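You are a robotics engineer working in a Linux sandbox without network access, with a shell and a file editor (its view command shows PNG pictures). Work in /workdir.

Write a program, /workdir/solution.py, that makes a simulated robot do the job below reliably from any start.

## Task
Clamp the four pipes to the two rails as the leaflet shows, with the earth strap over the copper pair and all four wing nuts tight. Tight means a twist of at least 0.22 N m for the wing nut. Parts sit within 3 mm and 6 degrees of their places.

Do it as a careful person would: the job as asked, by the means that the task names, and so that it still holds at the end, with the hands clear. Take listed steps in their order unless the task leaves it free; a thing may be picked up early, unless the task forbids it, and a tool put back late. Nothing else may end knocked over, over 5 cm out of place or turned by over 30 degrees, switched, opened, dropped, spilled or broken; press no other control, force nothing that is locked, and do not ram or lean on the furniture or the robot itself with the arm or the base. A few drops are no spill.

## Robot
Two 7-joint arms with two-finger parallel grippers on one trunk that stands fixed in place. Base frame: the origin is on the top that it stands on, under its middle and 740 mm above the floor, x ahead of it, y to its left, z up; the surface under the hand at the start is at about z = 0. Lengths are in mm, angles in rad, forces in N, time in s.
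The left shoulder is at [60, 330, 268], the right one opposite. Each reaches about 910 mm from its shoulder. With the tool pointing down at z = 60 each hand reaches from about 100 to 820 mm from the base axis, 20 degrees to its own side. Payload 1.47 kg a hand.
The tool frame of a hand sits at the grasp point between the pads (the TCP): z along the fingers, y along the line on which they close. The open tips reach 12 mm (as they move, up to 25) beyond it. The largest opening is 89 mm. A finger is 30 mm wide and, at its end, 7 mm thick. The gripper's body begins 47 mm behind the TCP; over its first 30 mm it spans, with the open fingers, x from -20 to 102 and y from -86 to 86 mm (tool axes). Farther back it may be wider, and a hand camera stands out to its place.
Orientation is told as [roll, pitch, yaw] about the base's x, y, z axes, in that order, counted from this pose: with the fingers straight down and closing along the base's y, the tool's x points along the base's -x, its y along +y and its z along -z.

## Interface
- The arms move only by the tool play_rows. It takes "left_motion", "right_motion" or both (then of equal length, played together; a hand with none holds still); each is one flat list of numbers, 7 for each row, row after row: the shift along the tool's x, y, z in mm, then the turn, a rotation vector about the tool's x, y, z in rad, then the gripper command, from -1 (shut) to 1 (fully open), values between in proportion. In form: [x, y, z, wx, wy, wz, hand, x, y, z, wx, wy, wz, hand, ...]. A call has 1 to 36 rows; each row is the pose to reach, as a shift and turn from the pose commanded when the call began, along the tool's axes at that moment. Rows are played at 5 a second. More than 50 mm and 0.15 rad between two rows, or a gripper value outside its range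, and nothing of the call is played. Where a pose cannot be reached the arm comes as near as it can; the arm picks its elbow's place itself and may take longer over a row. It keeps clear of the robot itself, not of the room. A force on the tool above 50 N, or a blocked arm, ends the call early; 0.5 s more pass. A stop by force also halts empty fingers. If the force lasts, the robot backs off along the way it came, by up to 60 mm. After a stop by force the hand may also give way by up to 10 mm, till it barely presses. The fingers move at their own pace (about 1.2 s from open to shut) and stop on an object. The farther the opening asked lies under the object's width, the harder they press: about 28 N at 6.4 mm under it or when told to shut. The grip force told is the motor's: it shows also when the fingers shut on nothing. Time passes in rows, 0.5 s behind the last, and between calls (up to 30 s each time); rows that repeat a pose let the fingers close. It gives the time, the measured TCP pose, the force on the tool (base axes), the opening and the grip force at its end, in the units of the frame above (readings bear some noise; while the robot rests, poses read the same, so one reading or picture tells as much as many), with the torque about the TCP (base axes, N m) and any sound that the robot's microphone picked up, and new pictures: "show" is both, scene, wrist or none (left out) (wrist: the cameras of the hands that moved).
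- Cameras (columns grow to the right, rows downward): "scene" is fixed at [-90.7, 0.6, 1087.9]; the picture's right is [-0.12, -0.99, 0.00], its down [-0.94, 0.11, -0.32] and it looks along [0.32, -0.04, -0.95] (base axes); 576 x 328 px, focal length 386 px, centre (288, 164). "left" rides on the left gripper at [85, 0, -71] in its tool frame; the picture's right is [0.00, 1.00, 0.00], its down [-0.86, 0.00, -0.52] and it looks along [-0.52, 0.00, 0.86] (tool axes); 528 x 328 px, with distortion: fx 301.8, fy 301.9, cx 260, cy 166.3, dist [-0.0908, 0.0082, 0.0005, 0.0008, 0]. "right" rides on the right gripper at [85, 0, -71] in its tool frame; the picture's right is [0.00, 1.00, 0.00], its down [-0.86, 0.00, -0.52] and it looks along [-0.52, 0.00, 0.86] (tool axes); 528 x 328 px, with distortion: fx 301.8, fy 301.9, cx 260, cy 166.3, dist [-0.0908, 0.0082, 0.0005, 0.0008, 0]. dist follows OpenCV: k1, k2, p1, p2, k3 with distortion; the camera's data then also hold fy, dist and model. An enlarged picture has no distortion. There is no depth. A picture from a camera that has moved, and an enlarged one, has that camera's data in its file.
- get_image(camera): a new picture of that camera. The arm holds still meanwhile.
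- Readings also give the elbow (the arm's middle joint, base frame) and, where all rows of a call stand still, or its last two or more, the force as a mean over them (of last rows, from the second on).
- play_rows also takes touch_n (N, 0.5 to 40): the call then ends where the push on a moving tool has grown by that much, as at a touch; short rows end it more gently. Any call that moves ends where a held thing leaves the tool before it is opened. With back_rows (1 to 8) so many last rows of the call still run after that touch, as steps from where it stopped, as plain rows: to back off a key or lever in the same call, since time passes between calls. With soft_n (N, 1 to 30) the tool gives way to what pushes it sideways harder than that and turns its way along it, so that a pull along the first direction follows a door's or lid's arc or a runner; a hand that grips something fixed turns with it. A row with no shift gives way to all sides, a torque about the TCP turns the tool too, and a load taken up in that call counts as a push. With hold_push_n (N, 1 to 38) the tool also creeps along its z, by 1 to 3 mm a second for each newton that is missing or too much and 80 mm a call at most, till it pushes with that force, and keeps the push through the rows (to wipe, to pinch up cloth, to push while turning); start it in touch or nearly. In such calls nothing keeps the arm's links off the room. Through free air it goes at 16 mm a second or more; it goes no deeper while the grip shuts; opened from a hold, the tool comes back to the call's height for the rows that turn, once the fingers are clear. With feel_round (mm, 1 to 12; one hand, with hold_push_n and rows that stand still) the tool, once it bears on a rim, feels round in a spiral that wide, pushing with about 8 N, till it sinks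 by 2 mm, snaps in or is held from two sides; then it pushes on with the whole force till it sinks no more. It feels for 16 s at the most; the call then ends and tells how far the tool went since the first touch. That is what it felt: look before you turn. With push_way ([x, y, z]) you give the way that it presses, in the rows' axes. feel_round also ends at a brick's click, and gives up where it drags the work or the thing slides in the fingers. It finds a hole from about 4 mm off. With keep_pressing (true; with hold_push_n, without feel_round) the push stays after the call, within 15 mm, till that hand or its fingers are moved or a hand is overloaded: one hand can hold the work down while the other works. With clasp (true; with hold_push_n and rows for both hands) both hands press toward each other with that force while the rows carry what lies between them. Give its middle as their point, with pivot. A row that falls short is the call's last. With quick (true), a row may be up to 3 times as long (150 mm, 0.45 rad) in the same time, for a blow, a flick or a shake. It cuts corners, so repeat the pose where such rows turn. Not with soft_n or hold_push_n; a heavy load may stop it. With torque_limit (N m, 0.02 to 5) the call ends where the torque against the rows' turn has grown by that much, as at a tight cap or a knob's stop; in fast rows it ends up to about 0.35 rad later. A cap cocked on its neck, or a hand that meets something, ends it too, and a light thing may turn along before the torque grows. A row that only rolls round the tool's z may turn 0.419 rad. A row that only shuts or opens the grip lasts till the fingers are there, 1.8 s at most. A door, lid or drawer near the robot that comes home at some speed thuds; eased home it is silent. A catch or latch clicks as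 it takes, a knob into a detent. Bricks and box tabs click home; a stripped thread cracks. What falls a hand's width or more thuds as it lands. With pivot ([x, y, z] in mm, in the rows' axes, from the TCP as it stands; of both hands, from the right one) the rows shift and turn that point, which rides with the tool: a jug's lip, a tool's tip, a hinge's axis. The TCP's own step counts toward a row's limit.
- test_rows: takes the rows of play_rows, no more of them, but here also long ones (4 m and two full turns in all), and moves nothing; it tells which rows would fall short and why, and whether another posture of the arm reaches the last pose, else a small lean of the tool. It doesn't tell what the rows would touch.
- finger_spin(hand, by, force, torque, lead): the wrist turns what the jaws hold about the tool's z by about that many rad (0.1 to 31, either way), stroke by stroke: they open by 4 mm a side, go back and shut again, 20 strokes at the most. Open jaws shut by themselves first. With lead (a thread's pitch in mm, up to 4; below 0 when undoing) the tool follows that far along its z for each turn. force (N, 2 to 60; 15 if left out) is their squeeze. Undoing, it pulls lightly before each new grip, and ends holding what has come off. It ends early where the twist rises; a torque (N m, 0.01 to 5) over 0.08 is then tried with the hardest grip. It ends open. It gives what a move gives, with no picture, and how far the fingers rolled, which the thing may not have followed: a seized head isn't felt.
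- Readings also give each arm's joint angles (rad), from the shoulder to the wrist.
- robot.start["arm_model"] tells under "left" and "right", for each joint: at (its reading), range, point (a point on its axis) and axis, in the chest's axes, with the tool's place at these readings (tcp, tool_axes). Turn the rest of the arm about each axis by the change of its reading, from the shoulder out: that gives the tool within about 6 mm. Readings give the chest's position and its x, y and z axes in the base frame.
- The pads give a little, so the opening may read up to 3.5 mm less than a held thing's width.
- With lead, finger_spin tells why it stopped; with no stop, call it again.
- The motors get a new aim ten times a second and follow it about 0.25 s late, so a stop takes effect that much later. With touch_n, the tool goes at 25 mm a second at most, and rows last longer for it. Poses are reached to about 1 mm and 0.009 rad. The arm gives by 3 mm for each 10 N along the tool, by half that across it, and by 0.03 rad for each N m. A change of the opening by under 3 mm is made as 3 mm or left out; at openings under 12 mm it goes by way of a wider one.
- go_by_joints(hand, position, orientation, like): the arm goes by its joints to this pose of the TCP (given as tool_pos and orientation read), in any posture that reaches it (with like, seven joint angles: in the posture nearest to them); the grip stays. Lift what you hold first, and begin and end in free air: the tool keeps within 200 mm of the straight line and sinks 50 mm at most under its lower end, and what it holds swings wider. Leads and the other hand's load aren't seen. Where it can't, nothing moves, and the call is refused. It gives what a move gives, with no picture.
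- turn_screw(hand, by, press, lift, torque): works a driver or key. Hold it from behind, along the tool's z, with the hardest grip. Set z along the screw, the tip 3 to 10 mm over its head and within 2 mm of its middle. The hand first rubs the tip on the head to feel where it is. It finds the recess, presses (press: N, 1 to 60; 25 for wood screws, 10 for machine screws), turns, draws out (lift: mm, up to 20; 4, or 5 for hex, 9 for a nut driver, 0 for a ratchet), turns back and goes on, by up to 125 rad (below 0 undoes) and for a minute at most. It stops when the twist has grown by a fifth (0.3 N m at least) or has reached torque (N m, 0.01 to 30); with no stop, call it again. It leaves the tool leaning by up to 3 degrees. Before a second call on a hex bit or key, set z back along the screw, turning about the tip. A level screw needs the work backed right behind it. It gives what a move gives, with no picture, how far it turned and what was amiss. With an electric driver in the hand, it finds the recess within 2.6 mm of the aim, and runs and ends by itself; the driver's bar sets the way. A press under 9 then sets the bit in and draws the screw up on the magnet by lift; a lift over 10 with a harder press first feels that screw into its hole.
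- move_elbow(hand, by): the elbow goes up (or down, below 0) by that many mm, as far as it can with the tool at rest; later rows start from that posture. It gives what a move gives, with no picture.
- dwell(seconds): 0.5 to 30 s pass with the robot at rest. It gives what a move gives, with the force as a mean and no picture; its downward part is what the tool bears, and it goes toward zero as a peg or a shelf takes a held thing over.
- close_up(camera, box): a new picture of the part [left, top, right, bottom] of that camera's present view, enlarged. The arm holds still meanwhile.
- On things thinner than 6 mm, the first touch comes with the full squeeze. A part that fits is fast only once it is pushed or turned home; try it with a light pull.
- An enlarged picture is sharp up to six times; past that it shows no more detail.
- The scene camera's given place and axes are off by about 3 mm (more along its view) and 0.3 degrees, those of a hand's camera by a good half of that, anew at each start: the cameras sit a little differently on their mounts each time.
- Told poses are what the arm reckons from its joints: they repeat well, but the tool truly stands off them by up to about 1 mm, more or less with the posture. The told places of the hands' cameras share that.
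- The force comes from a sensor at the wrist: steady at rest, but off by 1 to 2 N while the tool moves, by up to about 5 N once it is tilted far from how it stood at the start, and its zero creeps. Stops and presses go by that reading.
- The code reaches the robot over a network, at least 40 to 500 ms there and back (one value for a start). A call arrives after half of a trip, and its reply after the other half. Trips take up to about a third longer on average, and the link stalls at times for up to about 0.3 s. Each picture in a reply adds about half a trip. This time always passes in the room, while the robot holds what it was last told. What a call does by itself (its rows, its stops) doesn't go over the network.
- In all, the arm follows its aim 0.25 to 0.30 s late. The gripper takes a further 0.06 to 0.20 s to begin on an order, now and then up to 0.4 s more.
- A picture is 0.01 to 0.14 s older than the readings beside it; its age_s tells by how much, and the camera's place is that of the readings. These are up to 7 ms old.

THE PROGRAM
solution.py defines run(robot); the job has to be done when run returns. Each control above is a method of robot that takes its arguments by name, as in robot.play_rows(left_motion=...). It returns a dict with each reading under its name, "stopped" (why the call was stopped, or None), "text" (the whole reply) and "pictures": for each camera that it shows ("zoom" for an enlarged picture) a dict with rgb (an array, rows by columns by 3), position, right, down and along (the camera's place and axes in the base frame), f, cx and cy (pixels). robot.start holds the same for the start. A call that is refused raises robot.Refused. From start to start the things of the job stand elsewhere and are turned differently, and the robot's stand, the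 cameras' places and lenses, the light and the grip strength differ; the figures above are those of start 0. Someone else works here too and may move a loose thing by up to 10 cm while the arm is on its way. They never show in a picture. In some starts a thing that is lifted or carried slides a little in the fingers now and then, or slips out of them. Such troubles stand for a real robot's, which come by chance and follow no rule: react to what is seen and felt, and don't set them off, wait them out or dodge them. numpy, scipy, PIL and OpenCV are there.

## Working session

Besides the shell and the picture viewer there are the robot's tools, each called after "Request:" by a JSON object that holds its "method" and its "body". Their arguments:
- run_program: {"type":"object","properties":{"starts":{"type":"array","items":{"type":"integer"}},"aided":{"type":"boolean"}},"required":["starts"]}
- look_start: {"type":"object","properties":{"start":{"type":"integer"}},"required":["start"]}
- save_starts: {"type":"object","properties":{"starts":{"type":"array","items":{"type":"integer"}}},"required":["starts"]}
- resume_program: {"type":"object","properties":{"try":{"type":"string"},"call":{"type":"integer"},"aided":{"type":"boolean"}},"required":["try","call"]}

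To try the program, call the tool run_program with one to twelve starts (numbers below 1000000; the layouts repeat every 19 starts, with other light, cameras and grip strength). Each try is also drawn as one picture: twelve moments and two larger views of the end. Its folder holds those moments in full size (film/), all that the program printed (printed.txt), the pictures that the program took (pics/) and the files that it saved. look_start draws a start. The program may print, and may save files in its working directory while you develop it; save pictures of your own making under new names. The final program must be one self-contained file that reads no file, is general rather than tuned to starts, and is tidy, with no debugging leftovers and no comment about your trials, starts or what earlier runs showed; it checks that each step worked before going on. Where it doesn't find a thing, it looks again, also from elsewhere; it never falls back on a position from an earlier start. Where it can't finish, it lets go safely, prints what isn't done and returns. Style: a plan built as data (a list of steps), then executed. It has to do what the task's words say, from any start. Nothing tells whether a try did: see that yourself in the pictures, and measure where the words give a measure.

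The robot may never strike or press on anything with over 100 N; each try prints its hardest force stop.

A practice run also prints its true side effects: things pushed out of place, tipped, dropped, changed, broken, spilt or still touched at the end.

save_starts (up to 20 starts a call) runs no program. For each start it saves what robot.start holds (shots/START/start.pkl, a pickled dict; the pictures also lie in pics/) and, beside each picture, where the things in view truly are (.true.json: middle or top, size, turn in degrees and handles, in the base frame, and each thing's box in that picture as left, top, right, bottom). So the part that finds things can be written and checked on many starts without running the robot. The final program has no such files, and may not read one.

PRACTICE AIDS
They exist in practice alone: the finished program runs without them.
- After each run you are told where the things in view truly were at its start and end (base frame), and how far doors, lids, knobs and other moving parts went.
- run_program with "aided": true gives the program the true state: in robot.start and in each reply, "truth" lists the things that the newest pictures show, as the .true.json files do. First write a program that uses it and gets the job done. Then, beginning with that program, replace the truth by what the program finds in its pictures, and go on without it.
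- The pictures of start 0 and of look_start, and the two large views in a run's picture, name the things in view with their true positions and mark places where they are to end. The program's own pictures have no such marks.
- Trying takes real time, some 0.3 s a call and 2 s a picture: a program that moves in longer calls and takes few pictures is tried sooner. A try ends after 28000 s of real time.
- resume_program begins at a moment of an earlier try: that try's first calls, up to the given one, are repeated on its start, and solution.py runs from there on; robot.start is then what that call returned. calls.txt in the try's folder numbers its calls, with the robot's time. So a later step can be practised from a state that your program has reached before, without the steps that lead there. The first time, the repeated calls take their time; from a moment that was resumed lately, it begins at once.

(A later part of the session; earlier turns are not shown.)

```bash
cd /workdir && cat src/h_grasp.py; cat dev/log.py
```

```text
# ---------------------------------------------------------------------------------------------
# Choosing grasps and places to put things down
# ---------------------------------------------------------------------------------------------


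@dataclass(eq=False)
class Grip:
    """A way to pinch a part, in the part's axes.

    The finger tips go as far as bite below its top; at least overlap of the pads must bear on it.
    A touchy grip suffers more when the hand leans.
    """
    across: tuple
    width: float
    bite: float
    overlap: float
    spare: float = 16
    slides: tuple = (0,)
    centre: tuple = None
    cost: float = 0.0
    touchy: float = 1.0

    @property
    def opening(self):
        return min(FULL_OPENING, self.width + self.spare)

    def middle(self, kind):
        return kind.shape.middle if self.centre is None else np.array(self.centre)


def block_grips(kind, bite):
    length, width, height = kind.shape.high - kind.shape.low
    grips = [Grip((0, 1, 0), width, bite, 7, slides=(0, 16, -16)), Grip((0, 0, 1), height, 14, 7)]
    return grips + [Grip((1, 0, 0), length, bite, 7, cost=2.5)] * int(length < 80)


def pipe_grips(radius):
    return [Grip((0, 1, 0), 2 * radius, radius + 6, 5, spare=9, slides=(0, 20, -20))]


WING_FLATS = Grip((0, 1, 0), 4, 9.5, 7, spare=20)
WING_TIPS = Grip((1, 0, 0), 39, 17, 2.5, spare=9, slides=(0, 7, -7), centre=(0, 0, 19.5), touchy=2.7)
FINGER_BACK, FINGER_EDGES = (Grip((0, 1, 0), width, 17, 0, spare=0) for width in (0, 15))
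GRIPS = {
    SMALL_SADDLE: block_grips(SMALL_SADDLE, 14), LARGE_SADDLE: block_grips(LARGE_SADDLE, 16),
    SMALL_TOP: block_grips(SMALL_TOP, 9.5), LARGE_TOP: block_grips(LARGE_TOP, 10),
    HOT_PIPE: pipe_grips(11), COLD_PIPE: pipe_grips(11), WASTE_PIPE: pipe_grips(16),
    STRAP: [Grip((0, 1, 0), 22, 13, 7, slides=(0, 10, -10)), Grip((0, 0, 1), 12, 13, 7, centre=(0, 0, 14))],
    NUT: [WING_FLATS, WING_TIPS, Grip((0, 0, 1), 21, 17, 2, spare=10, slides=(0, 5, -5), cost=10),
          *(Grip((side * 0.66, 0, -0.75), 31.7, 17, 2, 9, (0, 7, -7), (-side * 3.3, 0, 11.2), 6) for side in (1, -1))]}
PITCHES, ROLLS = (0, 10, -10, 20, -20, 30, -30, 45, -45), (0, 10, -10, 20, -20, 30, -30)
PUSHERS = [*product([FINGER_BACK], (90, -90), (0, -15)), *product([FINGER_EDGES], (0, 180), (0, 15, 30))]
PUSH_GAP, PUSH_LOSS = 5, 15
LOOK_RAY = np.array([-np.sin(np.radians(25)), 0, np.cos(np.radians(25))])


@dataclass(eq=False)
class Grasp:
    """The tool's pose at a part, and either the part's pose in the shut fingers or the way it is pushed."""
    grip: Grip
    tool: np.ndarray
    held: np.ndarray
    cost: float
    push: tuple = (0, 0, 0)
    arm: Arm = None
    posture: np.ndarray = None
    direct: bool = False

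    @property
    def before(self):
        return self.tool @ shift(z=-self.grip.bite - 18)

    @property
    def path(self):
        poses = self.arm.aim, self.before, self.tool, shift(*self.push) @ self.tool
        return [step for start, goal in zip(poses, poses[1:]) for step in self.arm.line(goal, start=start)]


@dataclass(eq=False)
class Load:
    """What a hand holds, with its pose in the tool, which is a guess if it turned as the fingers shut."""
    kind: Kind
    place: np.ndarray
    grip: Grip
    known: bool = True


def plain_hold(kind):
    """A part as it lies in the fingers when it was taken upright, from straight above."""
    grip = GRIPS[kind][0]
    return Load(kind, inverse(downward((0, 0, kind.shape.high[2] - grip.bite + tip_length(grip.width)), 0)), grip)


def look_pose(tool, shape, place):
    """A tool pose, turned like the given one, from which the camera has the whole part in view."""
    seen = CAMERA[:3, 3] + max(190, 2.7 * shape.radius) * LOOK_RAY
    return pose(moved(place, shape.middle) - tool[:3, :3] @ seen, tool[:3, :3])


def overlaps(tools, part, grip):
    """How far the pads reach over the part, on the side where it is least; below 0 if they meet a wider piece of it."""
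    points = part.kind.shape.points
    outward = (points - grip.middle(part.kind)) @ grip.across
    local = moved(np.linalg.inv(tools) @ part.place, points)
    depths = np.where(np.abs(local[..., 0]) < 14.5, tip_length(grip.width) - local[..., 2], -9)
    blocked = depths[:, np.abs(outward) > grip.width / 2 + 2].max(1, initial=0) > 4
    return np.where(blocked, -9, np.minimum(*(depths[:, side * outward > grip.width / 2 - 1.2].max(1) for side in (1, -1))))


def pinched(tool, part, grip):
    """The part's pose in the tool, once the pads have turned it square and brought it to the middle."""
    held = inverse(tool) @ part.place
    centre, across = moved(held, grip.middle(part.kind)), held[:3, :3] @ grip.across
    axis = np.cross(across, (0, np.sign(across[1]), 0))
    return nudge(np.r_[centre * (1, 0, 1), unit(axis) * np.arcsin(np.linalg.norm(axis))]) @ shift(*-centre) @ held


def scoops(nut):
    """Level grips across a wing nut in any direction, for narrow places; it turns as the fingers shut."""
    shape = nut.kind.shape
    for bearing in range(0, 180, 12):
        across = turn('z', bearing)[:3, 0] @ nut.place[:3, :3]
        along = (shape.points - shape.middle) @ across
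        yield Grip(across, round(np.ptp(along)), 17, 2, 7, (0, 4, -4, 8, -8),
                   shape.middle + across * (along.max() + along.min()) / 2, 16)


def grasps(space, part):
    """The grasps at which the hand has room, whichever arm takes them."""
    points, found = moved(part.place, part.kind.shape.points), []
    for grip in (*GRIPS[part.kind], *(scoops(part) if part.kind is NUT and part.perched else ())):
        across = part.place[:3, :3] @ grip.across
        slope = np.degrees(np.arcsin(across[2].clip(-1, 1)))
        choices = np.array([choice for choice in product((0, 180), grip.slides, PITCHES, ROLLS)
                            if abs(choice[3] - slope) < 27])
        if not len(choices):
            continue
        frame = shift(*moved(part.place, grip.middle(part.kind))[:2]) @ turn('z', np.degrees(np.arctan2(-across[0], across[1])))
        along = moved(inverse(frame), points)[:, 0]
        tops = {slide: min(points[:, 2].max(), points[np.abs(along - slide) < 14.5, 2].max(initial=0) + 1)
                for slide in grip.slides}
        deep = shift(z=grip.bite / 2 - tip_length(grip.width))
        tools = np.array([frame @ shift(slide, 0, tops[slide] - grip.bite / 2) @ turn('x', roll)
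                          @ downward((0, 0, 0), flip, pitch) @ deep for flip, slide, pitch, roll in choices])
        askew = np.abs(choices[:, 3] - (slope - np.clip(slope, -12, 12)))
        costs = grip.cost + np.abs(choices) @ (0, 1 / 14, grip.touchy / 12, grip.touchy / 10) + 0.3 * grip.touchy * askew
        best = np.full(len(choices), np.inf)
        lifts = np.zeros(len(choices))
        for margin, tightness in ((4, 0), (2, 1), (0, 7)):
            lift = np.maximum(0, 0.8 - space.headroom(tools, finger_points(grip.opening, grip.width), margin))
            lifted = np.array([raised(tool, height) for tool, height in zip(tools, lift)])
            overlap = overlaps(lifted, part, grip)
            cost = np.where(overlap >= grip.overlap, costs + tightness + 3 * grip.overlap / overlap.clip(1), np.inf)
            lifts, best = np.where(cost < best, lift, lifts), np.minimum(cost, best)
        for i in np.flatnonzero(np.isfinite(best)):
            tool = raised(tools[i], lifts[i])
            found.append(Grasp(grip, tool, pinched(tool, part, grip), best[i]))
    return found


def awkwardness(space, arms, outlines):
    """A cost for how hard a part is to take from each of these places, given as the corners of the part."""
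    middles = outlines.mean(1)
    cramped = sum(cost * (space.ground(outlines, margin).max(1) > height)
                  for margin, height, cost in ((8, 0, 4), (18, 0, 3), (30, 20, 3), (60, 40, 3)))
    radii = np.min([[arm.radius(middle) for middle in middles] for arm in arms], 0)
    return (cramped + np.interp(radii, (70, 100, 150, 200, 260, 560, 700), (40, 16, 7, 3, 0, 0, 6))
            + np.interp(middles[:, 0], (0, 120), (8, 0)))


def push_cost(part):
    """The least that it costs to push a part and then to take it."""
    return 8 if part.place[2, 2] > 0.9 else 13 if part.kind is NUT else 21


def pushers(height):
    """Ways to set the fingers against a part of this height that lies ahead along x; with their grips and costs."""
    for (grip, flip, ahead), aside in product(PUSHERS, range(-45, 46, 15)):
        axes = turn('y', ahead) @ turn('x', aside) @ downward((0, 0, 0), flip)
        x, y, z = moved(axes, finger_points(grip.width, grip.width)).T
        front, side = x[z < z.min() + height + 3].max(), y[z < z.min() + 7].mean()
        for off in (0, 6, -6) if not aside else (0, -4 * np.sign(aside)):
            cost = (ahead / 17) ** 2 + abs(aside) / 10 + abs(off) / 2
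            yield grip, shift(-PUSH_GAP - front, off - side, 1.5 - z.min()) @ axes, cost


def pushes(space, arms, part):
    """Strokes of the fingers that slide a part along the table to where it is easier to take."""
    corners = moved(part.place, part.kind.shape.points[::2])
    bottom, height = corners[:, 2].min(), np.ptp(corners[:, 2])
    lengths, settings, found = np.arange(0, 191, 10), list(pushers(height)), []
    for bearing in heading(part.place) + np.arange(0, 360, 15):
        frame = shift(*part.middle[:2]) @ turn('z', bearing)
        slides = lengths[:, None] * frame[:3, 0]
        sunk = (space.ground(corners + slides[:, None]) > corners[:, 2] + 1).mean(1)
        free = np.cumprod(sunk < sunk[0] + 0.02) > 0
        awkward = awkwardness(space, arms, corners + np.maximum(0, lengths - PUSH_LOSS)[:, None, None] * frame[:3, 0])
        astray = np.max([awkwardness(space, arms, corners + (slides + side * frame[:3, 1])[:, None]) for side in (20, -20)], 0)
        costs = (push_cost(part) + awkward + 10 * (awkward > awkward[0] - 3) + lengths / 150
                 + np.maximum.accumulate((astray - awkward[0]).clip(0) * (lengths > 10)) / 4)
        costs = np.where(lengths < 40, np.inf, costs)[free]
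        rear = frame @ shift(moved(inverse(frame), corners)[:, 0].min(), 0, bottom)
        for grip, setting, cost in settings if np.isfinite(costs).any() else ():
            tool, tips = rear @ setting, finger_points(grip.width, grip.width)
            if space.headroom(tool, tips, 2) < 1.5 - 0.3 * height:
                continue
            path = np.array([shift(*slide) @ tool for slide in slides[free]])
            lifts = np.maximum.accumulate(np.maximum(0, 1.5 - space.headroom(path, tips, 2)))
            able = (lifts < 0.3 * height) & (space.headroom(path, body_points(grip.width), 6) > 3)
            totals = np.where(np.cumprod(able), costs + lifts / 2 + cost, np.inf)
            found += [Grasp(grip, raised(tool, lifts[i]), None, totals[i], slides[i] + PUSH_GAP * frame[:3, 0])
                      for i in {totals[:count].argmin() for count in (6, 11, 20)} if np.isfinite(totals[i])]
    return found


def strain(arm, joints, opening):
    """A cost for postures that are far folded or stretched, near the end of the wrist's roll, or near a column."""
    wrists = moved(arm.chain.forward(joints)[0], [(0, 0, -WRIST_LENGTH)])[:, 0]
    radii = np.linalg.norm(wrists[:, :2] - arm.chain.shoulder[:2], axis=1)
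    return (np.interp(radii, (190, 260, 560, 700), (1.5, 0, 0, 2)) + np.interp(abs(joints[:, 6]), (1.6, 3), (0, 1))
            + np.interp(self_gaps(arm.chain, joints, opening), (-3, 6, 40), (3, 1, 0)) + 2 * abs(turned_over(joints)))


def within_reach(arm, space, part, options):
    """Those of the grasps that this arm can look at and come to, with the arm's strain in their cost."""
    kept = []
    for grip in {option.grip for option in options}:
        some = [option for option in options if option.grip is grip]
        tools = np.array([option.tool for option in some])
        looks = np.array([look_pose(tool, part.kind.shape, part.place) for tool in tools])
        joints, able = space.reach(arm, tools, grip.opening, 0, 0.5)
        for back in (12, 30, 55):
            able &= space.fits_hand(tools @ shift(z=-back), grip.opening, 0, 0.5)
        able[able] = space.reach(arm, looks[able], grip.opening, 6, 8, joints[able])[1]
        if some[0].held is None:
            ends = np.array([shift(*option.push) @ option.tool for option in some])
            able[able] = space.reach(arm, ends[able], grip.opening, 0, 0.5, joints[able])[1]
        costs = strain(arm, joints, grip.opening)
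        kept += [replace(some[i], arm=arm, posture=joints[i], cost=some[i].cost + costs[i]) for i in np.flatnonzero(able)]
    return kept


def righting(kind, place):
    """Turns in which a part may be put down, with a cost for how far from upright it then lies.

    A part that is let go tipped falls over by itself.
    """
    def either_way(axis, angle, cost):
        return [(turn(axis, side * angle), cost) for side in (1, -1)]

    as_it_is = pose(axes=settled(kind, place)[:3, :3])
    if kind is NUT:
        upright = [way for tip in (0, 24, 28, 32, 36, 40) for way in either_way('x', tip, max(0, tip - 30) / 5)]
        return [*upright, *either_way('x', 100, 8), (as_it_is, 12)]
    ways = [(np.eye(4), 0), (as_it_is, 16)]
    if kind is STRAP:
        ways += [way for tip, cost in ((30, 2), (34, 3), (38, 4), (126, 9)) for way in either_way('x', tip, cost)]
    elif kind not in PIPES and abs(place[2, 0]) < 0.7:
        ways += either_way('y', 90, 8)
    return ways


def set_down_pose(load, rest):
    """The tool's pose when the load is over the origin, in this turn and as low as the hand can open; and its height."""
    place, grip = rest @ shift(*-load.kind.shape.middle), load.grip
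    tool = raised(place, -moved(place, load.kind.shape.corners)[:, 2].min()) @ inverse(load.place)
    height = max(0, 3 - moved(tool, body_points(grip.opening))[:, 2].min(),
                 -0.5 - moved(tool, finger_points(grip.opening, grip.width))[:, 2].min())
    return raised(tool, height), height


def ways_down(load, place):
    """Tool poses that put a load, which was taken in this pose, on the table at the origin; the cheapest first."""
    ways = [(cost, *set_down_pose(load, rest)) for rest, cost in righting(load.kind, place)]
    ways = [(cost + height / 4 + max(0, lean(tool) - 45) / 30, tool) for cost, tool, height in ways
            if lean(tool) < 73 and height <= (0 if load.kind is NUT and cost < 8 else 15)]
    return sorted(ways, key=lambda way: way[0])


def set_down_poses(arm, space, tool, user):
    """That tool pose at free spots which the user arm reaches well, the best first."""
    load = arm.load
    spots = lattice((160, 560), span(720, arm.chain.shoulder[1]), (0, 0), 40)
    spots = spots[(space.ground(spots, load.kind.shape.radius + 36) == 0) & (np.abs(spots[:, 1]) < 1000)]
    costs = np.array([np.interp(user.radius(spot), (150, 300, 520, 700), (9, 0, 0, 4))
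                      + np.interp(arm.radius(spot), (150, 300, 520, 700), (5, 0, 0, 2))
                      + np.interp(spot[0], (160, 320), (3, 0))
                      + np.linalg.norm(spot - arm.aim[:3, 3]) / 400 for spot in spots])
    best = np.argsort(costs)[:30]
    tools = np.array([shift(*spots[i]) @ turn('z', yaw) @ tool for i in best for yaw in range(0, 360, 30)])
    joints, able = space.reach(arm, [raised(tool, 6) for tool in tools], load.grip.opening, 12, 3)
    costs = np.repeat(costs[best], 12) + strain(arm, joints, load.grip.opening) + np.abs(joints - arm.joints).sum(1) / 7
    costs += np.interp(np.abs(joints[:, 6]), (0.4, 0.7), (1, 0))
    return [tools[i] for i in np.argsort(costs) if able[i]]


# ---- development instrumentation ----
import pickle, time as _time
np.set_printoptions(precision=1, suppress=True, linewidth=220)
_S = dict(clock=0, n=0, truth=[], last=None)
_print = print
_LOG = open('log.txt', 'w', buffering=1)
def L(*a): _print(f"[{_S['clock']:.0f}|{_S['n']}]", *a, file=_LOG)
import sys, traceback
def print(*a): (_print(traceback.format_exc()[-700:]) if sys.exc_info()[1] and not isinstance(sys.exc_info()[1], Trouble) else None); L('PRINT', *a); (_print(str(a[0])[:90]) if str(a[0]).startswith('stopped') else None)
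def P(T): return f"{T[:3,3]} b{heading(T):.0f} l{lean(T):.0f}"
def six(v): return np.r_[v[:3], np.degrees(v[3:])]
class Spy:
    def __init__(s, r): s.r = r; s.start = r.start; s.Refused = r.Refused
    def __getattr__(s, n):
        def f(**k):
            _S['n'] += 1
            try: d = getattr(s.r, n)(**k)
            except s.Refused as e:
                _S['n'] -= 1
                (L('   REFUSED', n, str(e)[:150]) if 'found no way' not in str(e) else None); raise
            _S['clock'] = d.get('clock', _S['clock']); _S['last'] = d
            if d.get('truth'):
                t = d['truth']; _S['truth'] = t.get('things', t) if isinstance(t, dict) else t
            ex = [l for l in d['text'].split('\n') if l and not l.startswith(('left_', 'right_', 'clock', 'chest'))]
            if n == 'test_rows':
                if 'every row is' not in d['text']: L('   test', ' '.join(ex)[:300])
            elif n not in ('close_up', 'get_image'):
                side = k.get('hand') or ('left' if 'left_motion' in k else 'right')
                o = {a: b for a, b in k.items() if a in ('touch_n', 'hold_push_n', 'torque_limit', 'feel_round')}
                ex = [e.replace('the force on the tool changed by as much as was asked','touch').replace('stopped in row','st').split('; the ')[0][:100] for e in ex if 'joints allow' not in e and 'stops so far' not in e and 'arm so far' not in e]
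                if any('leant' in e or 'blocked' in e for e in ex): L('PRINT LEANT:', ex[0], d[side+'_joint angles'])
                if o or ex or VERBOSE: L('   ', n[:4], side[0], o or '', np.array(d[side+'_tool_pos']), 'F', np.array(d[side+'_ft_force']), 'Tz', d[side+'_torque'][2], 'w', d[side+'_opening'], 'q7', d[side+'_joint angles'][6], ex or '')
            return d
        return f
VERBOSE = False
_pics = []
def _wrap(owner, name, before=None, after=None):
    g = owner[name] if isinstance(owner, dict) else getattr(owner, name)
    static = not isinstance(owner, dict) and isinstance(owner.__dict__[name], staticmethod)
    def f(*a, **k):
        b = before(*a, **k) if before else None
        r = g(*a, **k)
        if after: after(r, b, *a, **k)
        return r
    if isinstance(owner, dict): owner[name] = f
    else: setattr(owner, name, staticmethod(f) if static else f)
def _true(kind, p):
    c = [t for t in _S['truth'] if t['name'].split()[0] == kind.name.split()[0] and t['name'].split()[-1] == kind.name.split()[-1]]
    if not c: return ''
    t = min(c, key=lambda t: np.linalg.norm(p-t['centre'])); return f"true {p-t['centre']} y{t['yaw']} t{t['tilt']}"
def _shot(r, b, arm, *a, **k):
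    _S['pic'] = r; _pics.append(dict(n=_S['n'], side=arm.side, pic=_S['last']['pictures']['zoom'], opening=arm.opening, mount=arm.mount, load=arm.load and (arm.load.kind.name, arm.load.place)))
def _draw(tag, shape, place, others=()):
    p = _S['pic']; im = p.rgb.copy()
    for u, v in p.pixels(outline(p, shape, place, others)[0]): cv2.circle(im, (int(u*8), int(v*8)), 6, (255, 0, 255), -1, cv2.LINE_AA, 3)
    _pics[-1].update(tag=tag, place=place); cv2.imwrite(f"v{_S['n']:04d}_{tag}.jpg", im[:, :, ::-1])
_wrap(Arm, 'photo', after=_shot)
_wrap(Workplace, 'calibrate', after=lambda r, b, s, arm: L('cal', arm.side, six(between(np.eye(4), arm.mount)), P(s.plates[arm]) if arm in s.plates else None))
_wrap(Workplace, 'survey', after=lambda r, b, s: L('survey', '; '.join(f"{p.kind.name} {p.middle[:2].round()} {p.quality:.2f}" for p in sorted(s.room.loose, key=lambda p: (p.kind.name, -p.quality)))))
def _ins(r, b, s, arm, part): L('inspect', part.kind.name, part.middle, 'moved', part.middle-b, f'q{part.quality:.2f} up{part.place[2,2]:.2f}', _true(part.kind, part.middle)); _draw('insp', part.kind.shape, part.place)
_wrap(Workplace, 'inspect', lambda s, arm, part: part.middle, _ins)
_wrap(Workplace, 'pick', lambda s, part, g: L('PICK', part.kind.name, g.arm.side, 'w', g.grip.width, P(g.tool), f'cost {g.cost:.1f}', 'direct' if g.direct else 'relay'))
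_wrap(Workplace, 'push', lambda s, part, g: L('PUSH', part.kind.name, g.arm.side, part.middle, P(g.tool), 'by', g.push, f'cost {g.cost:.1f}'))
_wrap(globals(), 'slip_out', after=lambda r, b, arm, space: r and L('  SLIPPED OUT to', P(arm.aim)))
def _ml(r, b, arm): L('  load', six(between(b, arm.load.place)), f'borne {r:.2f} w{arm.opening}', _true(arm.load.kind, moved(arm.tool@arm.load.place, arm.load.kind.shape.middle))); _draw('load', arm.load.kind.shape, _S['pic'].tool@arm.load.place)
_wrap(Workplace, 'measure_load', lambda arm: arm.load.place, _ml)
_wrap(Workplace, 'search', lambda s, kind, near, **k: L('SEARCH', kind.name, near, k), lambda r, b, s, kind, near, **k: L('found', '; '.join(f'{p.middle[:2].round()} q{p.quality:.2f} u{p.place[2,2]:.1f}' for p in s.room.loose if p.kind is kind and p.quality > 0.5)))
_wrap(Workplace, 'set_down', after=lambda r, b, s, arm, *a: L('SET DOWN', s.room.loose[-1].middle))
_wrap(Workplace, 'send', after=lambda r, b, s, arm, goal, *a: r or L('  NO WAY', arm.side, P(goal), 'from', P(arm.aim), arm.joints.tolist()))
def _fit(r, b, pictures, shape, place, *a, **k):
    _S['fit'] = r
STUD_END = Shape([mark(circle(3.15, 0, 0, 0)), block((0, 1), span(1), (-30, -29), OTHER, False)], 1)
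def _st(r, b, picture, tip): L('  stud', r[0]-tip, f'{r[1]:.2f}'); _draw('stud', STUD_END, shift(*r[0]))
_wrap(globals(), 'find_stud_end', after=_st)
_wrap(globals(), 'fit', after=_fit)
def _cf(r, b, place, arm, step, seat):
    p = place.room.mounted[-1]; L('  confirm', six(between(seat, p.place)), f"{_S['fit'][1]:.2f}", _true(p.kind, moved(seat, p.kind.shape.middle))); _draw('conf', p.kind.shape, p.place)
_wrap(globals(), 'confirm', lambda place, arm, step, seat: L(f'  seated {over_seat(arm, seat):.1f}', arm.force), _cf)
_wrap(globals(), 'lower', after=lambda r, b, arm, seat, h, **k: L('  lowered', f'over {over_seat(arm, seat):.1f} (from {h:.1f})', (arm.carried-seat)[:2,3]))
def _fn(r, b, place, arm, nut, seat): L('  nut', six(between(seat, nut.place)), f"{_S['fit'][1]:.2f}", _true(NUT, nut.middle)); _draw('nut', NUT.shape, nut.place)
_wrap(globals(), 'find_nut', after=_fn)
import io, base64, zlib
def _named():
    d = {k: v for k, v in globals().items() if isinstance(v, (Kind, Shape))}
    d.update({k+'.shape': v.shape for k, v in d.items() if isinstance(v, Kind)})
    d.update({f'{k.name}.g{i}': g for k, gs in GRIPS.items() for i, g in enumerate(gs)})
    return d
def _save(r, b, place, step):
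    names = {id(v): k for k, v in _named().items()}
    class Pk(pickle.Pickler):
        def persistent_id(s, o): return 'robot' if isinstance(o, Spy) else (o.__name__ if isinstance(o, type) and o.__name__ in globals() and globals()[o.__name__] is o and not o.__module__.startswith(('scipy', 'numpy')) else names.get(id(o)))
    place.done = getattr(place, 'done', len(place.room.mounted) - 1) + 1
    place.room.key = place.room.last_space = None
    f = io.BytesIO(); Pk(f).dump((place, _S['n']))
    open(f'state{place.done:02d}_{_S["n"]}.bin', 'wb').write(base64.b64encode(zlib.compress(f.getvalue())))
_wrap(globals(), 'carry_out', after=_save)
_wrap(Workplace, 'survey', after=lambda r, b, s: _save(r, b, s, None))
def _resume(text, extra=0, count=99):
    global Workplace, make_plan
    mp, W = make_plan, Workplace
    def load(robot, kinds):
        names = {**globals(), **_named(), 'robot': robot, 'Workplace': W}
        class Un(pickle.Unpickler):
            def persistent_load(s, k): return names[k]
        place, _S['n'] = Un(io.BytesIO(zlib.decompress(base64.b64decode(text)))).load()
        W.survey = lambda s: None
        for a in place.arms: a.chain.clockwise = np.sign(a.chain.axes[6] @ a.chain.tool[:3, 2])
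        place.arms[1].other, place.arms[0].other = place.arms
        for k in ('mishaps', 'losses', 'phantoms'): setattr(place, k, getattr(place, k, []))
        place.done += extra
        place.kinds = kinds; del _S['plan'][:place.done]; del _S['plan'][count:]
        globals()['Workplace'] = W
        return place
    def plan(): _S['plan'] = mp(); return _S['plan']
    Workplace, make_plan = load, plan
_run = run
def run(robot):
    try: _run(Spy(robot))
    finally:
        L('END cpu', _time.process_time()); _print('end', _S['clock'], _S['n'])
        if KEEP: pickle.dump(_pics, open('pics.pkl', 'wb'))
KEEP = True
def _sp(r, b, pictures, kind, spot, room):
    L('  perched', kind.name, 'at', moved(inverse(room.fixtures[-1][1]), spot)[:2], len(pictures), 'views:', moved(inverse(room.fixtures[-1][1]), r.middle), r.place[2,:3], f'q{r.quality:.2f}'); _draw('perch', kind.shape, r.place)
_wrap(globals(), 'sight_perched', after=_sp)

_lo = look_over
def look_over(place, step):
    global fit
    f0, out = fit, []
    def f1(pictures, shape, pl, *a, **k):
        r = f0(pictures, shape, pl, *a, **k); out.append(f'{r[1]:.2f}/{distance(r[0], pl):.1f}'); return r
    fit = f1
    try: _lo(place, step)
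    finally: fit = f0; L('LOOK', ' '.join(out))

_td0 = turn_down
def turn_down(arm, first, sector, height, idle):
    p0, out = arm.play, []
    def p1(path, *a, **k):
        r = p0(path, *a, **k)
        if len(path) == 2 and not k: out.append(f'{arm.torque[2]-idle:.2f}' + (f'/w{arm.opening}' if arm.opening > 4.4 else ''))
        return r
    arm.play = p1
    try: _td0(arm, first, sector, height, idle)
    finally: del arm.play; L('TWIST', len(out), ' '.join(out[-12:]), 'gf', _S['last'][arm.side+'_finger_force'])
```

```bash
cd /workdir && cat src/g_room.py; ls runs | tail -12; ls runs/067_start147 runs/067_start152 | grep -v '^v0' | head -80
```

```text
# ---------------------------------------------------------------------------------------------
# The room, and the ways of an arm through it
# ---------------------------------------------------------------------------------------------

TALLEST, TABLE_DEPTH, LINK_RADIUS = 280, 735, 52


def lattice(xs, ys, zs, step):
    """Points that fill a box."""
    lines = [np.linspace(low, high, int(np.ceil(abs(high - low) / step)) + 1) for low, high in (xs, ys, zs)]
    return np.stack(np.meshgrid(*lines), -1).reshape(-1, 3)


@lru_cache(32)
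def finger_points(opening, shut):
    """Points of the space that the fingers sweep as they shut from one opening to another."""
    tip, face = max(tip_length(opening), tip_length(shut)), opening / 2
    points = np.r_[lattice(span(15.5), (shut / 2, face + 7), (tip, tip), 3.5),
                   lattice(span(15.5), (face, face + 7), (tip - 30, tip - 10), 10),
                   lattice(span(8), (face + 10.5, face + 14), (tip - 10, tip - 10), 4),
                   lattice(span(14), (face + 8, face + 17), (tip - 42, tip - 42), 5)]
    return np.r_[points, points * (1, -1, 1)]


@lru_cache(32)
def body_points(opening):
    """Points on the gripper's links, its body and its camera."""
    return np.r_[lattice(span(6), span(53 + 0.36 * opening), (-47, -47), 7),
                 lattice((-20, 26), span(52), (-47, -47), 12), lattice(span(36), span(52), (-150, -100), 25),
                 lattice((69, 102), span(15), (-98, -67), 16), lattice((-55, -32), span(25), (-118, -82), 25)]


def hand_gaps(chain, tools, opening):
    """How far the hand stays from the room that the robot keeps free around its columns."""
    balls = np.array([(80, 0, -89, 97), *((0, side * opening / 2, tip_length(opening) - 18, 126) for side in (1, -1)),
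                      *((0, side * (45 + 0.3 * opening), -60, 91) for side in (1, -1))])
    (x, y, z), (ahead, aside, _) = np.moveaxis(moved(tools, balls[:, :3]), -1, 0), chain.shoulder
    return (np.linalg.norm([x - ahead, np.abs(y) - abs(aside), np.minimum(0, z - 110)], axis=0) - balls[:, 3]).min(-1)


def self_gaps(chain, joints, opening):
    """The same for the hand and the wrist together."""
    (tools, points, _), (ahead, aside, _) = chain.forward(joints), chain.shoulder
    own = np.linalg.norm(moved(tools, [(0, 0, -WRIST_LENGTH)])[:, 0, :2] - (ahead, aside), axis=1) - 155
    other = np.linalg.norm(points[:, 5, :2] - (ahead, -aside), axis=1) - 193
    return np.min([hand_gaps(chain, tools, opening), own, other], 0)


def upper_arm_gaps(chain, joints, points):
    """How far points stay from the upper arm, which juts out sideways at the shoulder."""
    _, pivots, axes = chain.forward(joints)
    along, aside, radii = np.array([(0, 0, 0.3, 0.6, 1), (0, 75, 65, 0, 0), (65, 65, 60, 55, 75)])[..., None]
    balls = chain.shoulder + along * (pivots[:, 3:4] - chain.shoulder) + aside * axes[:, 1:2]
    return (np.linalg.norm(points[:, None] - balls[:, :, None], axis=-1) - radii).min((1, 2))


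class Room:
    """What stands on the table: fixtures, loose parts, mounted parts, and clutter of unknown kind."""
    CELL, CORNER, CELLS = TopView.CELL / 2, TopView.CORNER, tuple(2 * n for n in TopView.CELLS)

    def __init__(self, shoulders):
        self.fixtures = [(MAST, shift()), *((COLUMN, shift(x, y)) for x, y, _ in shoulders)]
        self.loose, self.mounted = [], []
        self.clutter = np.full(TopView.CELLS, TALLEST)
        self.key = self.last_space = None

    @property
    def plate(self):
        return self.fixtures[-1][1]

    def clear_around(self, part):
        """Forget the clutter and the doubtful sightings at a part: they may have been the part itself."""
        self.loose = [other for other in self.loose if other.quality > SURE or not other.reaches(part, 30)]
        cells = (moved(part.place, part.kind.shape.corners)[:, :2] - self.CORNER) / TopView.CELL
        covered = cv2.fillPoly(np.zeros(TopView.CELLS, np.uint8), [cv2.convexHull(cells[:, ::-1].astype(np.int32))], 1)
        self.clutter = self.clutter * ~grown(covered, 30 / TopView.CELL)

    def things(self, without=None):
        return self.fixtures + [(p.kind.shape, p.place) for p in self.loose + self.mounted if p is not without]

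    def space(self, without=None):
        key = [(shape, place.tobytes()) for shape, place in self.things(without)], self.clutter.sum()
        if key != self.key:
            self.key, self.last_space = key, Space(self.heights(without))
        return self.last_space

    def heights(self, without):
        faces, canvas = [], np.zeros(self.CELLS, np.float32)
        for shape, place in self.things(without):
            corners = moved(place, shape.corners)
            cells = np.round((corners[:, :2] - self.CORNER)[:, ::-1] / self.CELL * 8).astype(np.int32)
            tops = np.maximum.reduceat(corners[:, 2], shape.cuts[:-1])
            faces += [(float(tops[i]), cells[shape.cuts[i]:shape.cuts[i + 1]])
                      for i in np.flatnonzero(shape.normals @ place[2, :3] > 0.01)]
        for top, cells in sorted(faces, key=lambda face: face[0]):
            cv2.fillPoly(canvas, [cells], top, shift=3)
        canvas[int((TABLE_DEPTH - self.CORNER[0]) / self.CELL):] = 1000
        return np.maximum(canvas, np.kron(self.clutter, np.ones((2, 2))).astype(np.float32))


class Space:
    """Tells how far points and arms stay above the things in the room."""

    def __init__(self, heights):
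        self.layers = {0: heights}

    def ground(self, points, margin=0):
        """The greatest height within the margin around each point."""
        cells = int(round(margin / Room.CELL))
        if cells not in self.layers:
            disc = cv2.getStructuringElement(cv2.MORPH_ELLIPSE, (2 * cells + 1,) * 2)
            self.layers[cells] = cv2.dilate(self.layers[0], disc)
        index = np.clip(np.round((points[..., :2] - Room.CORNER) / Room.CELL).astype(int), 0, np.array(Room.CELLS) - 1)
        return self.layers[cells][index[..., 0], index[..., 1]]

    def lowest(self, points, margin):
        return np.min([self.ground(points + offset) for offset in lattice(span(margin), span(margin), (0, 0), 8)], 0)

    def sunk(self, shape, place):
        """The share of a shape that would lie in or under other things."""
        points = moved(place, shape.points)
        return (points[:, 2] < self.ground(points) - 2).mean()

    def headroom(self, tools, points, margin):
        points = moved(np.asarray(tools), points)
        return (points[..., 2] - self.ground(points, margin)).min(-1)

    def fits_hand(self, tools, opening, margin, headroom, load=None):
        fits = self.headroom(tools, finger_points(opening, opening), margin) > headroom
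        if load is not None:
            fits &= self.headroom(tools, moved(load.place, load.kind.shape.points[::3]), margin) > headroom
        return fits & (self.headroom(tools, body_points(opening), max(margin, 6)) > max(headroom, 3))

    def fits_links(self, chain, joints):
        """Whether the flange, the two ends of the wrist and the forearm stay clear."""
        tools, points, axes = chain.forward(joints)
        elbow, wrist, across = points[:, 3:4], points[:, 5:6], 20 * axes[:, 5:6]
        centres = np.concatenate([moved(tools, [(0, 0, -190), (0, 0, -WRIST_LENGTH)]), wrist - across, wrist + across,
                                  (elbow + 2 * wrist) / 3], 1)
        return (centres[..., 2] - self.ground(centres, LINK_RADIUS) > (45, 60, 100, 100, 70)).all(1)

    def reach(self, arm, tools, opening, margin, headroom, like=None):
        """Postures for these tool poses, and which of them the arm can take without touching anything."""
        tools = np.asarray(tools).reshape(-1, 4, 4)
        joints, able = np.zeros((len(tools), 7)), self.fits_hand(tools, opening, margin, headroom)
        if able.any():
            joints[able], reached = arm.chain.postures(tools[able], None if like is None else like[able])
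            able[able] = (reached & self.fits_links(arm.chain, joints[able])
                          & (self_gaps(arm.chain, joints[able], opening) > -3))
        return joints, able

    def in_sight(self, eyes, target):
        rays = np.asarray(eyes) - target
        points = target + unit(rays)[:, None] * np.linspace(40, np.linalg.norm(rays, axis=1), 40).T[..., None]
        return (points[..., 2] > self.ground(points, 8)).all(1)


def home(joints):
    """A posture with the hand high up; if the wrist is turned over, one from which it can be turned back."""
    side = turned_over(joints)
    middle = (-0.3, 0, 2.3, 2.85 * side, 0.45) if side else (0.05, 0, 1.7, 0, 1.39)
    return np.array([np.clip(joints[0], -2, 1.1), *middle, joints[6]])


def climb(arm, tool, joints, level):
    """Postures straight above a pose, up to that level; in short steps near a column, which a bowed way would touch."""
    height = level - tool[2, 3]
    if height < 15:
        return []
    count = 1 + int(height / 100) * int(hand_gaps(arm.chain, tool, arm.opening) < 30)
    postures, reached = arm.chain.solve([raised(tool, height * (i + 1) / count) for i in range(count)], [joints] * count)
    return list(postures[reached])


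def routes(arm, goal, posture):
    """Lists of postures that lead to the goal: ever higher ones, also ahead of the mast or by the home circle."""
    ends, both = (arm.aim, goal), (arm.joints, posture)
    flips = [home(joints) for joints in both if turned_over(joints) and turned_over(arm.joints) != turned_over(posture)]
    for level in (0, 80, 120, 170, 230, 300, 360):
        rises, falls = climb(arm, arm.aim, arm.joints, level), climb(arm, goal, posture, level)[::-1]
        yield [*rises, *flips, *falls, posture]
        if level > 150 and min(end[0, 3] for end in ends) < 170:
            porches = [downward((max(190, end[0, 3]), end[1, 3], max(level, end[2, 3])), heading(end)) for end in ends]
            (out, back), reached = arm.chain.solve(porches, ([arm.joints, *rises][-1], [*falls, posture][0]))
            yield [*rises, *[out] * int(reached[0]), *flips, *[back] * int(reached[1]), *falls, posture]
        if level > 150 or flips:
            yield [*rises, *map(home, both), *falls, posture]


def legs(chain, start, end):
    """The move split until each leg keeps near to its straight line, and postures all along it."""
    between_ends = np.linspace(start, end, int(np.abs(end - start).max() / 0.03) + 3)
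    points = chain.forward(between_ends)[0][:, :3, 3]
    sink = min(points[0, 2], points[-1, 2]) - points[:, 2].min()
    if sink > 35 or np.linalg.norm(points - np.linspace(points[0], points[-1], len(points)), axis=1).max() > 160:
        middle = (start + end) / 2
        return legs(chain, start, middle)[0] + legs(chain, middle, end)[0], between_ends
    return [end], between_ends


def follow(arm, stops, goal):
    """Go from posture to posture; tells whether the robot found its way.

    It finds odd postures only from near by, so the way to them, and any way it has refused, is cut into short legs.
    """
    for count, stop in enumerate(stops, 1):
        origin, start, end = arm.aim, arm.joints, goal if count == len(stops) else arm.chain.forward(stop[None])[0][0]
        short = np.linspace(start, stop, int(np.linalg.norm(stop - start) / 0.7) + 2)[1:]
        if (len(short) == 1 or max(abs(start[4]), abs(stop[4])) < 1) and arm.jump(end, stop):
            continue
        if arm.aim is not origin or len(short) == 1:
            return False
        refusals = 0
        for tool, joints in zip([*arm.chain.forward(short)[0][:-1], end], short):
            origin = arm.aim
            refusals = 0 if arm.jump(tool, joints) else refusals + 1 + (arm.aim is not origin or tool is end)
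            if refusals > 1:
                return False
    return True


def travel(arm, space, goal, posture):
    """Take the arm through free air to the goal, by a roomy way if there is one; tells whether it got there."""
    def clearance(joints):
        tools, opening = arm.chain.forward(joints)[0], round(arm.opening)
        from_ends = np.minimum(*(np.linalg.norm(tools[:, :3, 3] - end[:3, 3], axis=1) for end in (arm.aim, goal)))
        grades = sum(space.fits_hand(tools, opening, *room, arm.load).astype(int) for room in ((4, 5), (8, 12), (16, 28)))
        grades = np.where((from_ends < 50) & (grades > 0), 3, grades) * space.fits_links(arm.chain, joints)
        gaps = hand_gaps(arm.chain, tools, opening)
        grades *= gaps > min(-2, gaps[0], gaps[-1]) - 4
        if arm.load:
            points = moved(tools @ arm.load.place, arm.load.kind.shape.points[::5])
            grades *= np.minimum(upper_arm_gaps(arm.chain, joints, points),
                                 upper_arm_gaps(arm.other.chain, arm.other.joints[None], points)) > 12
        return np.where(from_ends < 12, 3, grades).min()

    def ways():
        narrow = []
        for route in routes(arm, goal, posture):
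            pieces = [legs(arm.chain, a, b) for a, b in zip([arm.joints, *route], route)]
            grade = clearance(np.concatenate([piece[1] for piece in pieces]))
            stops = np.array([stop for piece in pieces for stop in piece[0]])
            if grade == 3:
                yield stops
            elif grade:
                narrow.append((grade, stops))
        yield from (stops for _, stops in sorted(narrow, key=lambda way: -way[0]))

    for _ in range(4):
        origin = arm.aim
        for stops in ways():
            if follow(arm, stops, goal):
                return True
            if arm.aim is not origin:
                break
        if arm.aim is origin and not slip_out(arm, space):
            break
    return False


def slip_out(arm, space):
    """Feel the way up and outward from a cramped pose; tells whether the hand moved."""
    opening, origin, joints = round(arm.opening), arm.aim, arm.joints[None]
    if (space.fits_hand(origin, opening, 16, 28, arm.load) and space.fits_links(arm.chain, joints)[0]
            and self_gaps(arm.chain, joints, opening)[0] > 40):
        return False
    offsets = [(x, y, z) for x, y, z in product((0, 60, -60), (0, 60, -60), (30, 80))]
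    paths = np.array([[shift(*np.multiply(offset, i / 8)) @ origin for i in range(1, 9)] for offset in offsets])
    ends, reached = arm.chain.solve(paths[:, -1], joints.repeat(len(paths), 0))
    rooms = sum(weight * space.fits_hand(paths, opening, *room, arm.load).sum(1)
                for weight, room in ((5, (0, 0)), (2, (4, 5)), (1, (16, 28))))
    rooms = rooms + np.minimum(60, self_gaps(arm.chain, ends, opening)) / 5 - 10 * ~reached
    for path in paths[np.argsort(-rooms, kind='stable')[:6]]:
        if arm.can(list(path)):
            arm.play(list(path), touch_n=4)
            break
    return distance(arm.aim, origin) > 10
065_start136
066_start142
066_start143
067_start144
067_start145
067_start146
067_start147
067_start148
067_start149
067_start150
067_start151
067_start152
runs/067_start147:
calls.txt
film
film.png
log.txt
pics
pics.pkl
printed.txt
solution.py
state00_57.bin
state01_90.bin
state02_133.bin
state03_171.bin
state04_220.bin
state05_404.bin
state06_425.bin
state07_449.bin
state08_468.bin
state09_487.bin
state10_515.bin
state11_545.bin
state12_572.bin
state13_600.bin
state14_634.bin
state15_694.bin
state16_776.bin
state17_835.bin
state18_884.bin
state19_959.bin
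state20_1007.bin
v1007_nut.jpg
v1041_perch.jpg
v1060_perch.jpg
v1079_perch.jpg
v1092_perch.jpg
v1103_perch.jpg
v1121_perch.jpg
v1132_perch.jpg
v1143_perch.jpg
v1239_perch.jpg
v1271_perch.jpg
v1288_perch.jpg
v1299_perch.jpg
v1308_perch.jpg
v1317_perch.jpg
v1328_perch.jpg
v1433_perch.jpg
v1454_perch.jpg
v1486_perch.jpg
v1495_perch.jpg
v1514_perch.jpg
v1523_perch.jpg
v1532_perch.jpg
v1543_perch.jpg
v1593_perch.jpg
v1625_perch.jpg
v1634_perch.jpg
v1648_perch.jpg
v1662_perch.jpg
v1671_perch.jpg
v1680_perch.jpg
v1691_perch.jpg
v1738_perch.jpg
v1747_perch.jpg
v1765_perch.jpg
v1774_perch.jpg
v1783_perch.jpg
v1792_perch.jpg
v1817_perch.jpg
v1914_perch.jpg
v1925_perch.jpg
v1957_perch.jpg
v1971_perch.jpg
v1983_perch.jpg
v1994_perch.jpg
v2003_perch.jpg
v2012_perch.jpg
v2023_perch.jpg

runs/067_start152:
```

```bash
cd /workdir && grep -n "|10[0-4][0-9]\]" runs/067_start147/log.txt | head -40 | cut -c1-260; echo; ls runs/067_start152 | grep state; awk '/PUSH wing/{f=1} f' runs/067_start152/log.txt | head -70 | cut -c1-230
```

```text
317:[2066|1004] TWIST 9 0.14 0.15 0.18 0.22 0.23 0.29 0.37 0.40 0.45 gf 26.0
318:[2069|1007]   nut [ 0.   0.9 -0.5 -0.  -0.   1.8] 0.36 
319:[2069|1007] PRINT done: wing nut on the near large top tight
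320:[2078|1012] PRINT wing nut on the far large top: the wing nut isn't where it was seen
321:[2078|1012] SEARCH wing nut [348.7 533.5  10.6] {}
322:[2182|1041]   perched wing nut at [ 10.6 743.9] 4 views: [  7.6 747.7   5.1] [-0.4 -0.  -0.9] q0.47

state00_59.bin
state01_88.bin
state02_119.bin
state03_155.bin
state04_198.bin
state05_228.bin
state06_247.bin
state07_266.bin
state08_286.bin
state09_307.bin
state10_343.bin
state11_379.bin
state12_411.bin
state13_439.bin
state14_465.bin
state15_524.bin
state16_575.bin
state17_685.bin
state18_754.bin
state19_889.bin
state20_938.bin
[804|584] PUSH wing nut left [420.  157.2   6.7] [382.2 152.7  28.9] b101 l15 by [44.2  8.7  0. ] cost 17.8
[806|585]     play l {'touch_n': 3} [382.3 152.9  28.8] F [ 0.5 -0.3 -0.1] Tz 0.0 w 0.0 q7 1.538 
[808|586]     play l {'touch_n': 12} [403.2 156.9  30.7] F [0.4 1.2 2.1] Tz 0.0 w 0.0 q7 1.543 ['st 9 (left hand): touch']
[811|589] SEARCH wing nut [434.8 160.    6.7] {}
[814|592] found [  27. -238.] q0.91 u-0.2; [ 82. -10.] q0.80 u-0.2; [426. 157.] q0.85 u-0.2
[814|592] PRINT wing nut on the far small top: the wing nut can't be pushed that way
[822|596] inspect wing nut [425.5 156.7   6.7] moved [-0.5  0.1 -0.1] q0.90 up-0.18 
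[829|600] inspect wing nut [426.  157.    6.8] moved [0.5 0.3 0.1] q0.86 up-0.19 
[831|602] PUSH wing nut left [426.  157.    6.8] [390.  140.5  31. ] b-65 l15 by [50.  22.9  0. ] cost 19.2
[833|603]     play l {'touch_n': 3} [389.9 139.8  31.2] F [ 0.2 -0.1 -0.2] Tz 0.03 w 0.0 q7 0.115 
[838|604]     play l {'touch_n': 12} [440.4 163.3  31.3] F [ 0.5 -0.4 -0.2] Tz 0.05 w 0.0 q7 -0.012 
[841|607] SEARCH wing nut [461.2 173.1   6.8] {}
[842|609] found [  27. -238.] q0.91 u-0.2; [ 82. -10.] q0.80 u-0.2; [455. 173.] q0.88 u-0.2
[851|613] inspect wing nut [455.4 173.    6.8] moved [0.3 0.3 0. ] q0.91 up-0.18 
[853|615] PICK wing nut left w 39 [454.5 174.6  24.7] b126 l0 cost 15.7 relay
[855|616]     play l {'touch_n': 2} [454.8 173.6  24.1] F [-1.  -1.1  2.6] Tz 0.04 w 43.1 q7 2.597 ['st 8 (left hand): touch']
[860|620]   load [ 0.2 -0.  -0.3 -0.6 -0.   0. ] borne 0.59 w38.9 
[867|624]     play l {'touch_n': 3} [480.5 251.6  24.7] F [ 0.6 -0.1  0.3] Tz 0.02 w 38.9 q7 1.758 ['st 14 (left hand): touch']
[869|626] SET DOWN [480.4 250.1   6.8]
[875|630] inspect wing nut [480.4 250.2   6.6] moved [ 0.   0.1 -0.2] q0.90 up-0.18 
[877|632] PICK wing nut left w 39 [480.8 259.   24.7] b89 l0 cost 9.2 relay
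[879|633]     play l {'touch_n': 2} [481.2 258.7  23.7] F [-0.2 -0.4  0.6] Tz 0.01 w 48.4 q7 1.717 ['st 8 (left hand): touch']
[884|637]   load [ 0.2 -0.1 -0.8 -0.1 -0.   0. ] borne 0.58 w38.9 
[895|645]     play l {'touch_n': 3} [514.  318.1  28.3] F [ 0.2 -0.9 -0.1] Tz 0.1 w 38.9 q7 2.815 ['st 15 (left hand): touch']
[897|647] SET DOWN [520.6 329.7  10.6]
[912|657] inspect wing nut [516.2 322.5  10.5] moved [-4.4 -7.3 -0.1] q0.66 up1.00 
[914|659] PICK wing nut left w 4 [516.2 322.5  36.2] b-48 l0 cost 3.4 direct
[916|660]     play l {'touch_n': 4} [516.5 322.2  36.5] F [ 0.4 -0.3 -0.2] Tz 0.02 w 24.4 q7 -0.801 
[918|663]   load [-0.   0.1  0.2  0.   0.5  0.1] borne 0.79 w3.9 
[929|673]   stud [-0.5  0.2  0. ] 0.71
[931|676]   stud [-0.8  0.2  0. ] 0.67
[931|677]   load [-1.  -0.  -0.2  0.   0.4  0.1] borne 0.78 w3.9 
[935|679]     play l {'touch_n': 4} [404.6  51.8 114.3] F [ 0.1  0.1 -0.2] Tz 0.03 w 3.9 q7 2.768 ['st 7 (left hand): touch']
[935|679]   lowered over 10.3 (from 17.1) [-0.2  0.3]
[935|680]   load [ 0.9 -0.  -3.7 -0.  -0.3  0. ] borne 0.78 w3.9 
[944|681]     play l {'hold_push_n': 5, 'feel_round': 3} [404.4  51.7 114.1] F [ 1.1 -0.3  0. ] Tz 0.04 w 3.9 q7 2.766 ['the left tool went since the first touch: [-0.2, 0.0, -0.1]', 'st 3 (left hand): it sank and bears again, or 
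[947|682]     play l {'hold_push_n': 4} [405.2  51.6 113.8] F [0.  0.4 2.3] Tz 0.06 w 3.9 q7 0.656 
[950|683]     play l {'touch_n': 6} [405.2  51.6 113.8] F [ 0.4 -0.2 -0.8] Tz 0.02 w 3.9 q7 0.66 ['st 8 (left hand): touch']
[952|685] PRINT done: wing nut on the far small top
[956|690]   nut [ -0.    0.5   6.6   0.    0.  118.9] 0.39 
[958|691]     play l {'touch_n': 4} [405.2  51.9 112.2] F [ 0.4 -0.4 -0.3] Tz 0.02 w 59.9 q7 1.728 
[964|693]     play l {'torque_limit': 0.15} [404.6  51.3 111.5] F [-0.9 -2.5 -0.3] Tz 0.06 w 3.9 q7 -1.916 
[972|695]     play l {'torque_limit': 0.15} [404.6  51.3 111.3] F [ 0.2  0.1 -0.2] Tz 0.03 w 3.9 q7 -1.906 
[980|697]     play l {'torque_limit': 0.15} [404.6  51.2 110.2] F [ 0.3  0.  -0.1] Tz 0.02 w 3.9 q7 -1.899 
[988|699]     play l {'torque_limit': 0.15} [404.9  51.4 109.9] F [ 0.1  0.  -0.2] Tz 0.03 w 3.9 q7 -1.902 
[995|701]     play l {'torque_limit': 0.15} [404.7  51.3 109.3] F [ 0.2 -0.1 -0.2] Tz 0.02 w 3.9 q7 -1.895 
[1003|703]     play l {'torque_limit': 0.15} [404.9  51.5 108.8] F [ 0.6 -0.3 -0.4] Tz 0.01 w 3.9 q7 -1.895 
[1010|705]     play l {'torque_limit': 0.15} [404.9  51.5 108.3] F [ 0.7  0.  -0.3] Tz 0.02 w 3.9 q7 -1.895 
[1022|707]     play l {'torque_limit': 0.15} [404.9  51.4 107.3] F [ 1.9 -0.8 -0.4] Tz 0.02 w 3.9 q7 -1.89 
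[1033|709]     play l {'torque_limit': 0.15} [404.9  51.3 108. ] F [ 0.6  0.2 -0.4] Tz 0.02 w 3.9 q7 -1.887 
[1044|711]     play l {'torque_limit': 0.15} [404.8  51.3 106.9] F [ 1.1 -2.8 -0.3] Tz 0.04 w 3.9 q7 -1.888 
[1055|713]     play l {'torque_limit': 0.15} [404.6  51.5 108.1] F [ 1.1 -0.3 -0.3] Tz 0.02 w 3.9 q7 -1.89 
[1065|715]     play l {'torque_limit': 0.15} [404.7  51.4 108.1] F [ 1.   0.1 -0.4] Tz -0.04 w 3.9 q7 -1.243 ['st 19 (left hand): the torque grew by the amount asked']
[1086|733]     play l {'torque_limit': 0.15} [404.8  51.5 108.1] F [1.3 0.1 0. ] Tz -0.1 w 3.9 q7 1.162 ['st 2 (left hand): the torque grew by the amount asked']
[1105|751] TWIST 34 0.30/w4.5 0.34/w4.5 0.30/w4.5 0.32/w4.5 0.35/w4.5 0.37/w4.5 0.34/w4.5 0.41/w4.5 0.41/w4.5 0.38/w4.5 0.44/w4.5 0.48/w4.5 gf 25.8
[1108|754]   nut [ 0.  -0.  -1.   0.  -0.   1.9] 0.45 
[1108|754] PRINT done: wing nut on the far small top tight
[1117|760] inspect wing nut [ 82.6 -10.    6.5] moved [ 0.4  0.4 -0.3] q0.78 up-0.18 
[1120|762] PUSH wing nut left [ 82.6 -10.    6.5] [ 62.7 -37.   28.9] b-41 l15 by [49.6 56.3  0. ] cost 15.1
[1122|763]     play l {'touch_n': 3} [ 62.8 -37.   28.6] F [ 0.4 -0.1 -0.3] Tz 0.04 w 0.0 q7 0.543 
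[1128|764]     play l {'touch_n': 12} [109.   14.6  30. ] F [ 0.8 -0.3  0.7] Tz 0.04 w 0.0 q7 0.421 ['st 25 (left hand): touch']
[1131|767] SEARCH wing nut [114.7  26.4   6.5] {}
[1142|773] found [  27. -238.] q0.91 u-0.2; [119.  18.] q0.87 u-0.2
[1150|777]    test left hand would fall short: row 1 (row 1: the arm would meet the robot's body; short by 466.0 mm and 1.204 rad; another posture of the arm reaches the last pose)
[1156|781] inspect wing nut [118.8  18.4   6.6] moved [ 0.2  0.3 -0.2] q0.89 up-0.18 
[1159|783] PICK wing nut left w 39 [114.3  14.3  27.1] b-138 l10 cost 10.4 relay
[1161|784]     play l {'touch_n': 2} [115.   14.4  25.9] F [0.4 0.6 1.4] Tz 0.04 w 47.3 q7 -1.506 ['st 8 (left hand): touch']
[1165|788]   load [ 0.2  2.8  5.  15.4 -0.  -0. ] borne 0.46 w17.9 
[1178|797]     play l {'touch_n': 3} [555.8 292.7  37.8] F [0.3 0.  0.2] Tz 0.02 w 17.9 q7 -1.587 ['st 11 (left hand): touch']
[1185|802]     play l {'touch_n': 3} [477.7 254.2  37.6] F [0.5 0.2 0.1] Tz 0.0 w 17.9 q7 -1.991 ['st 11 (left hand): touch']
```

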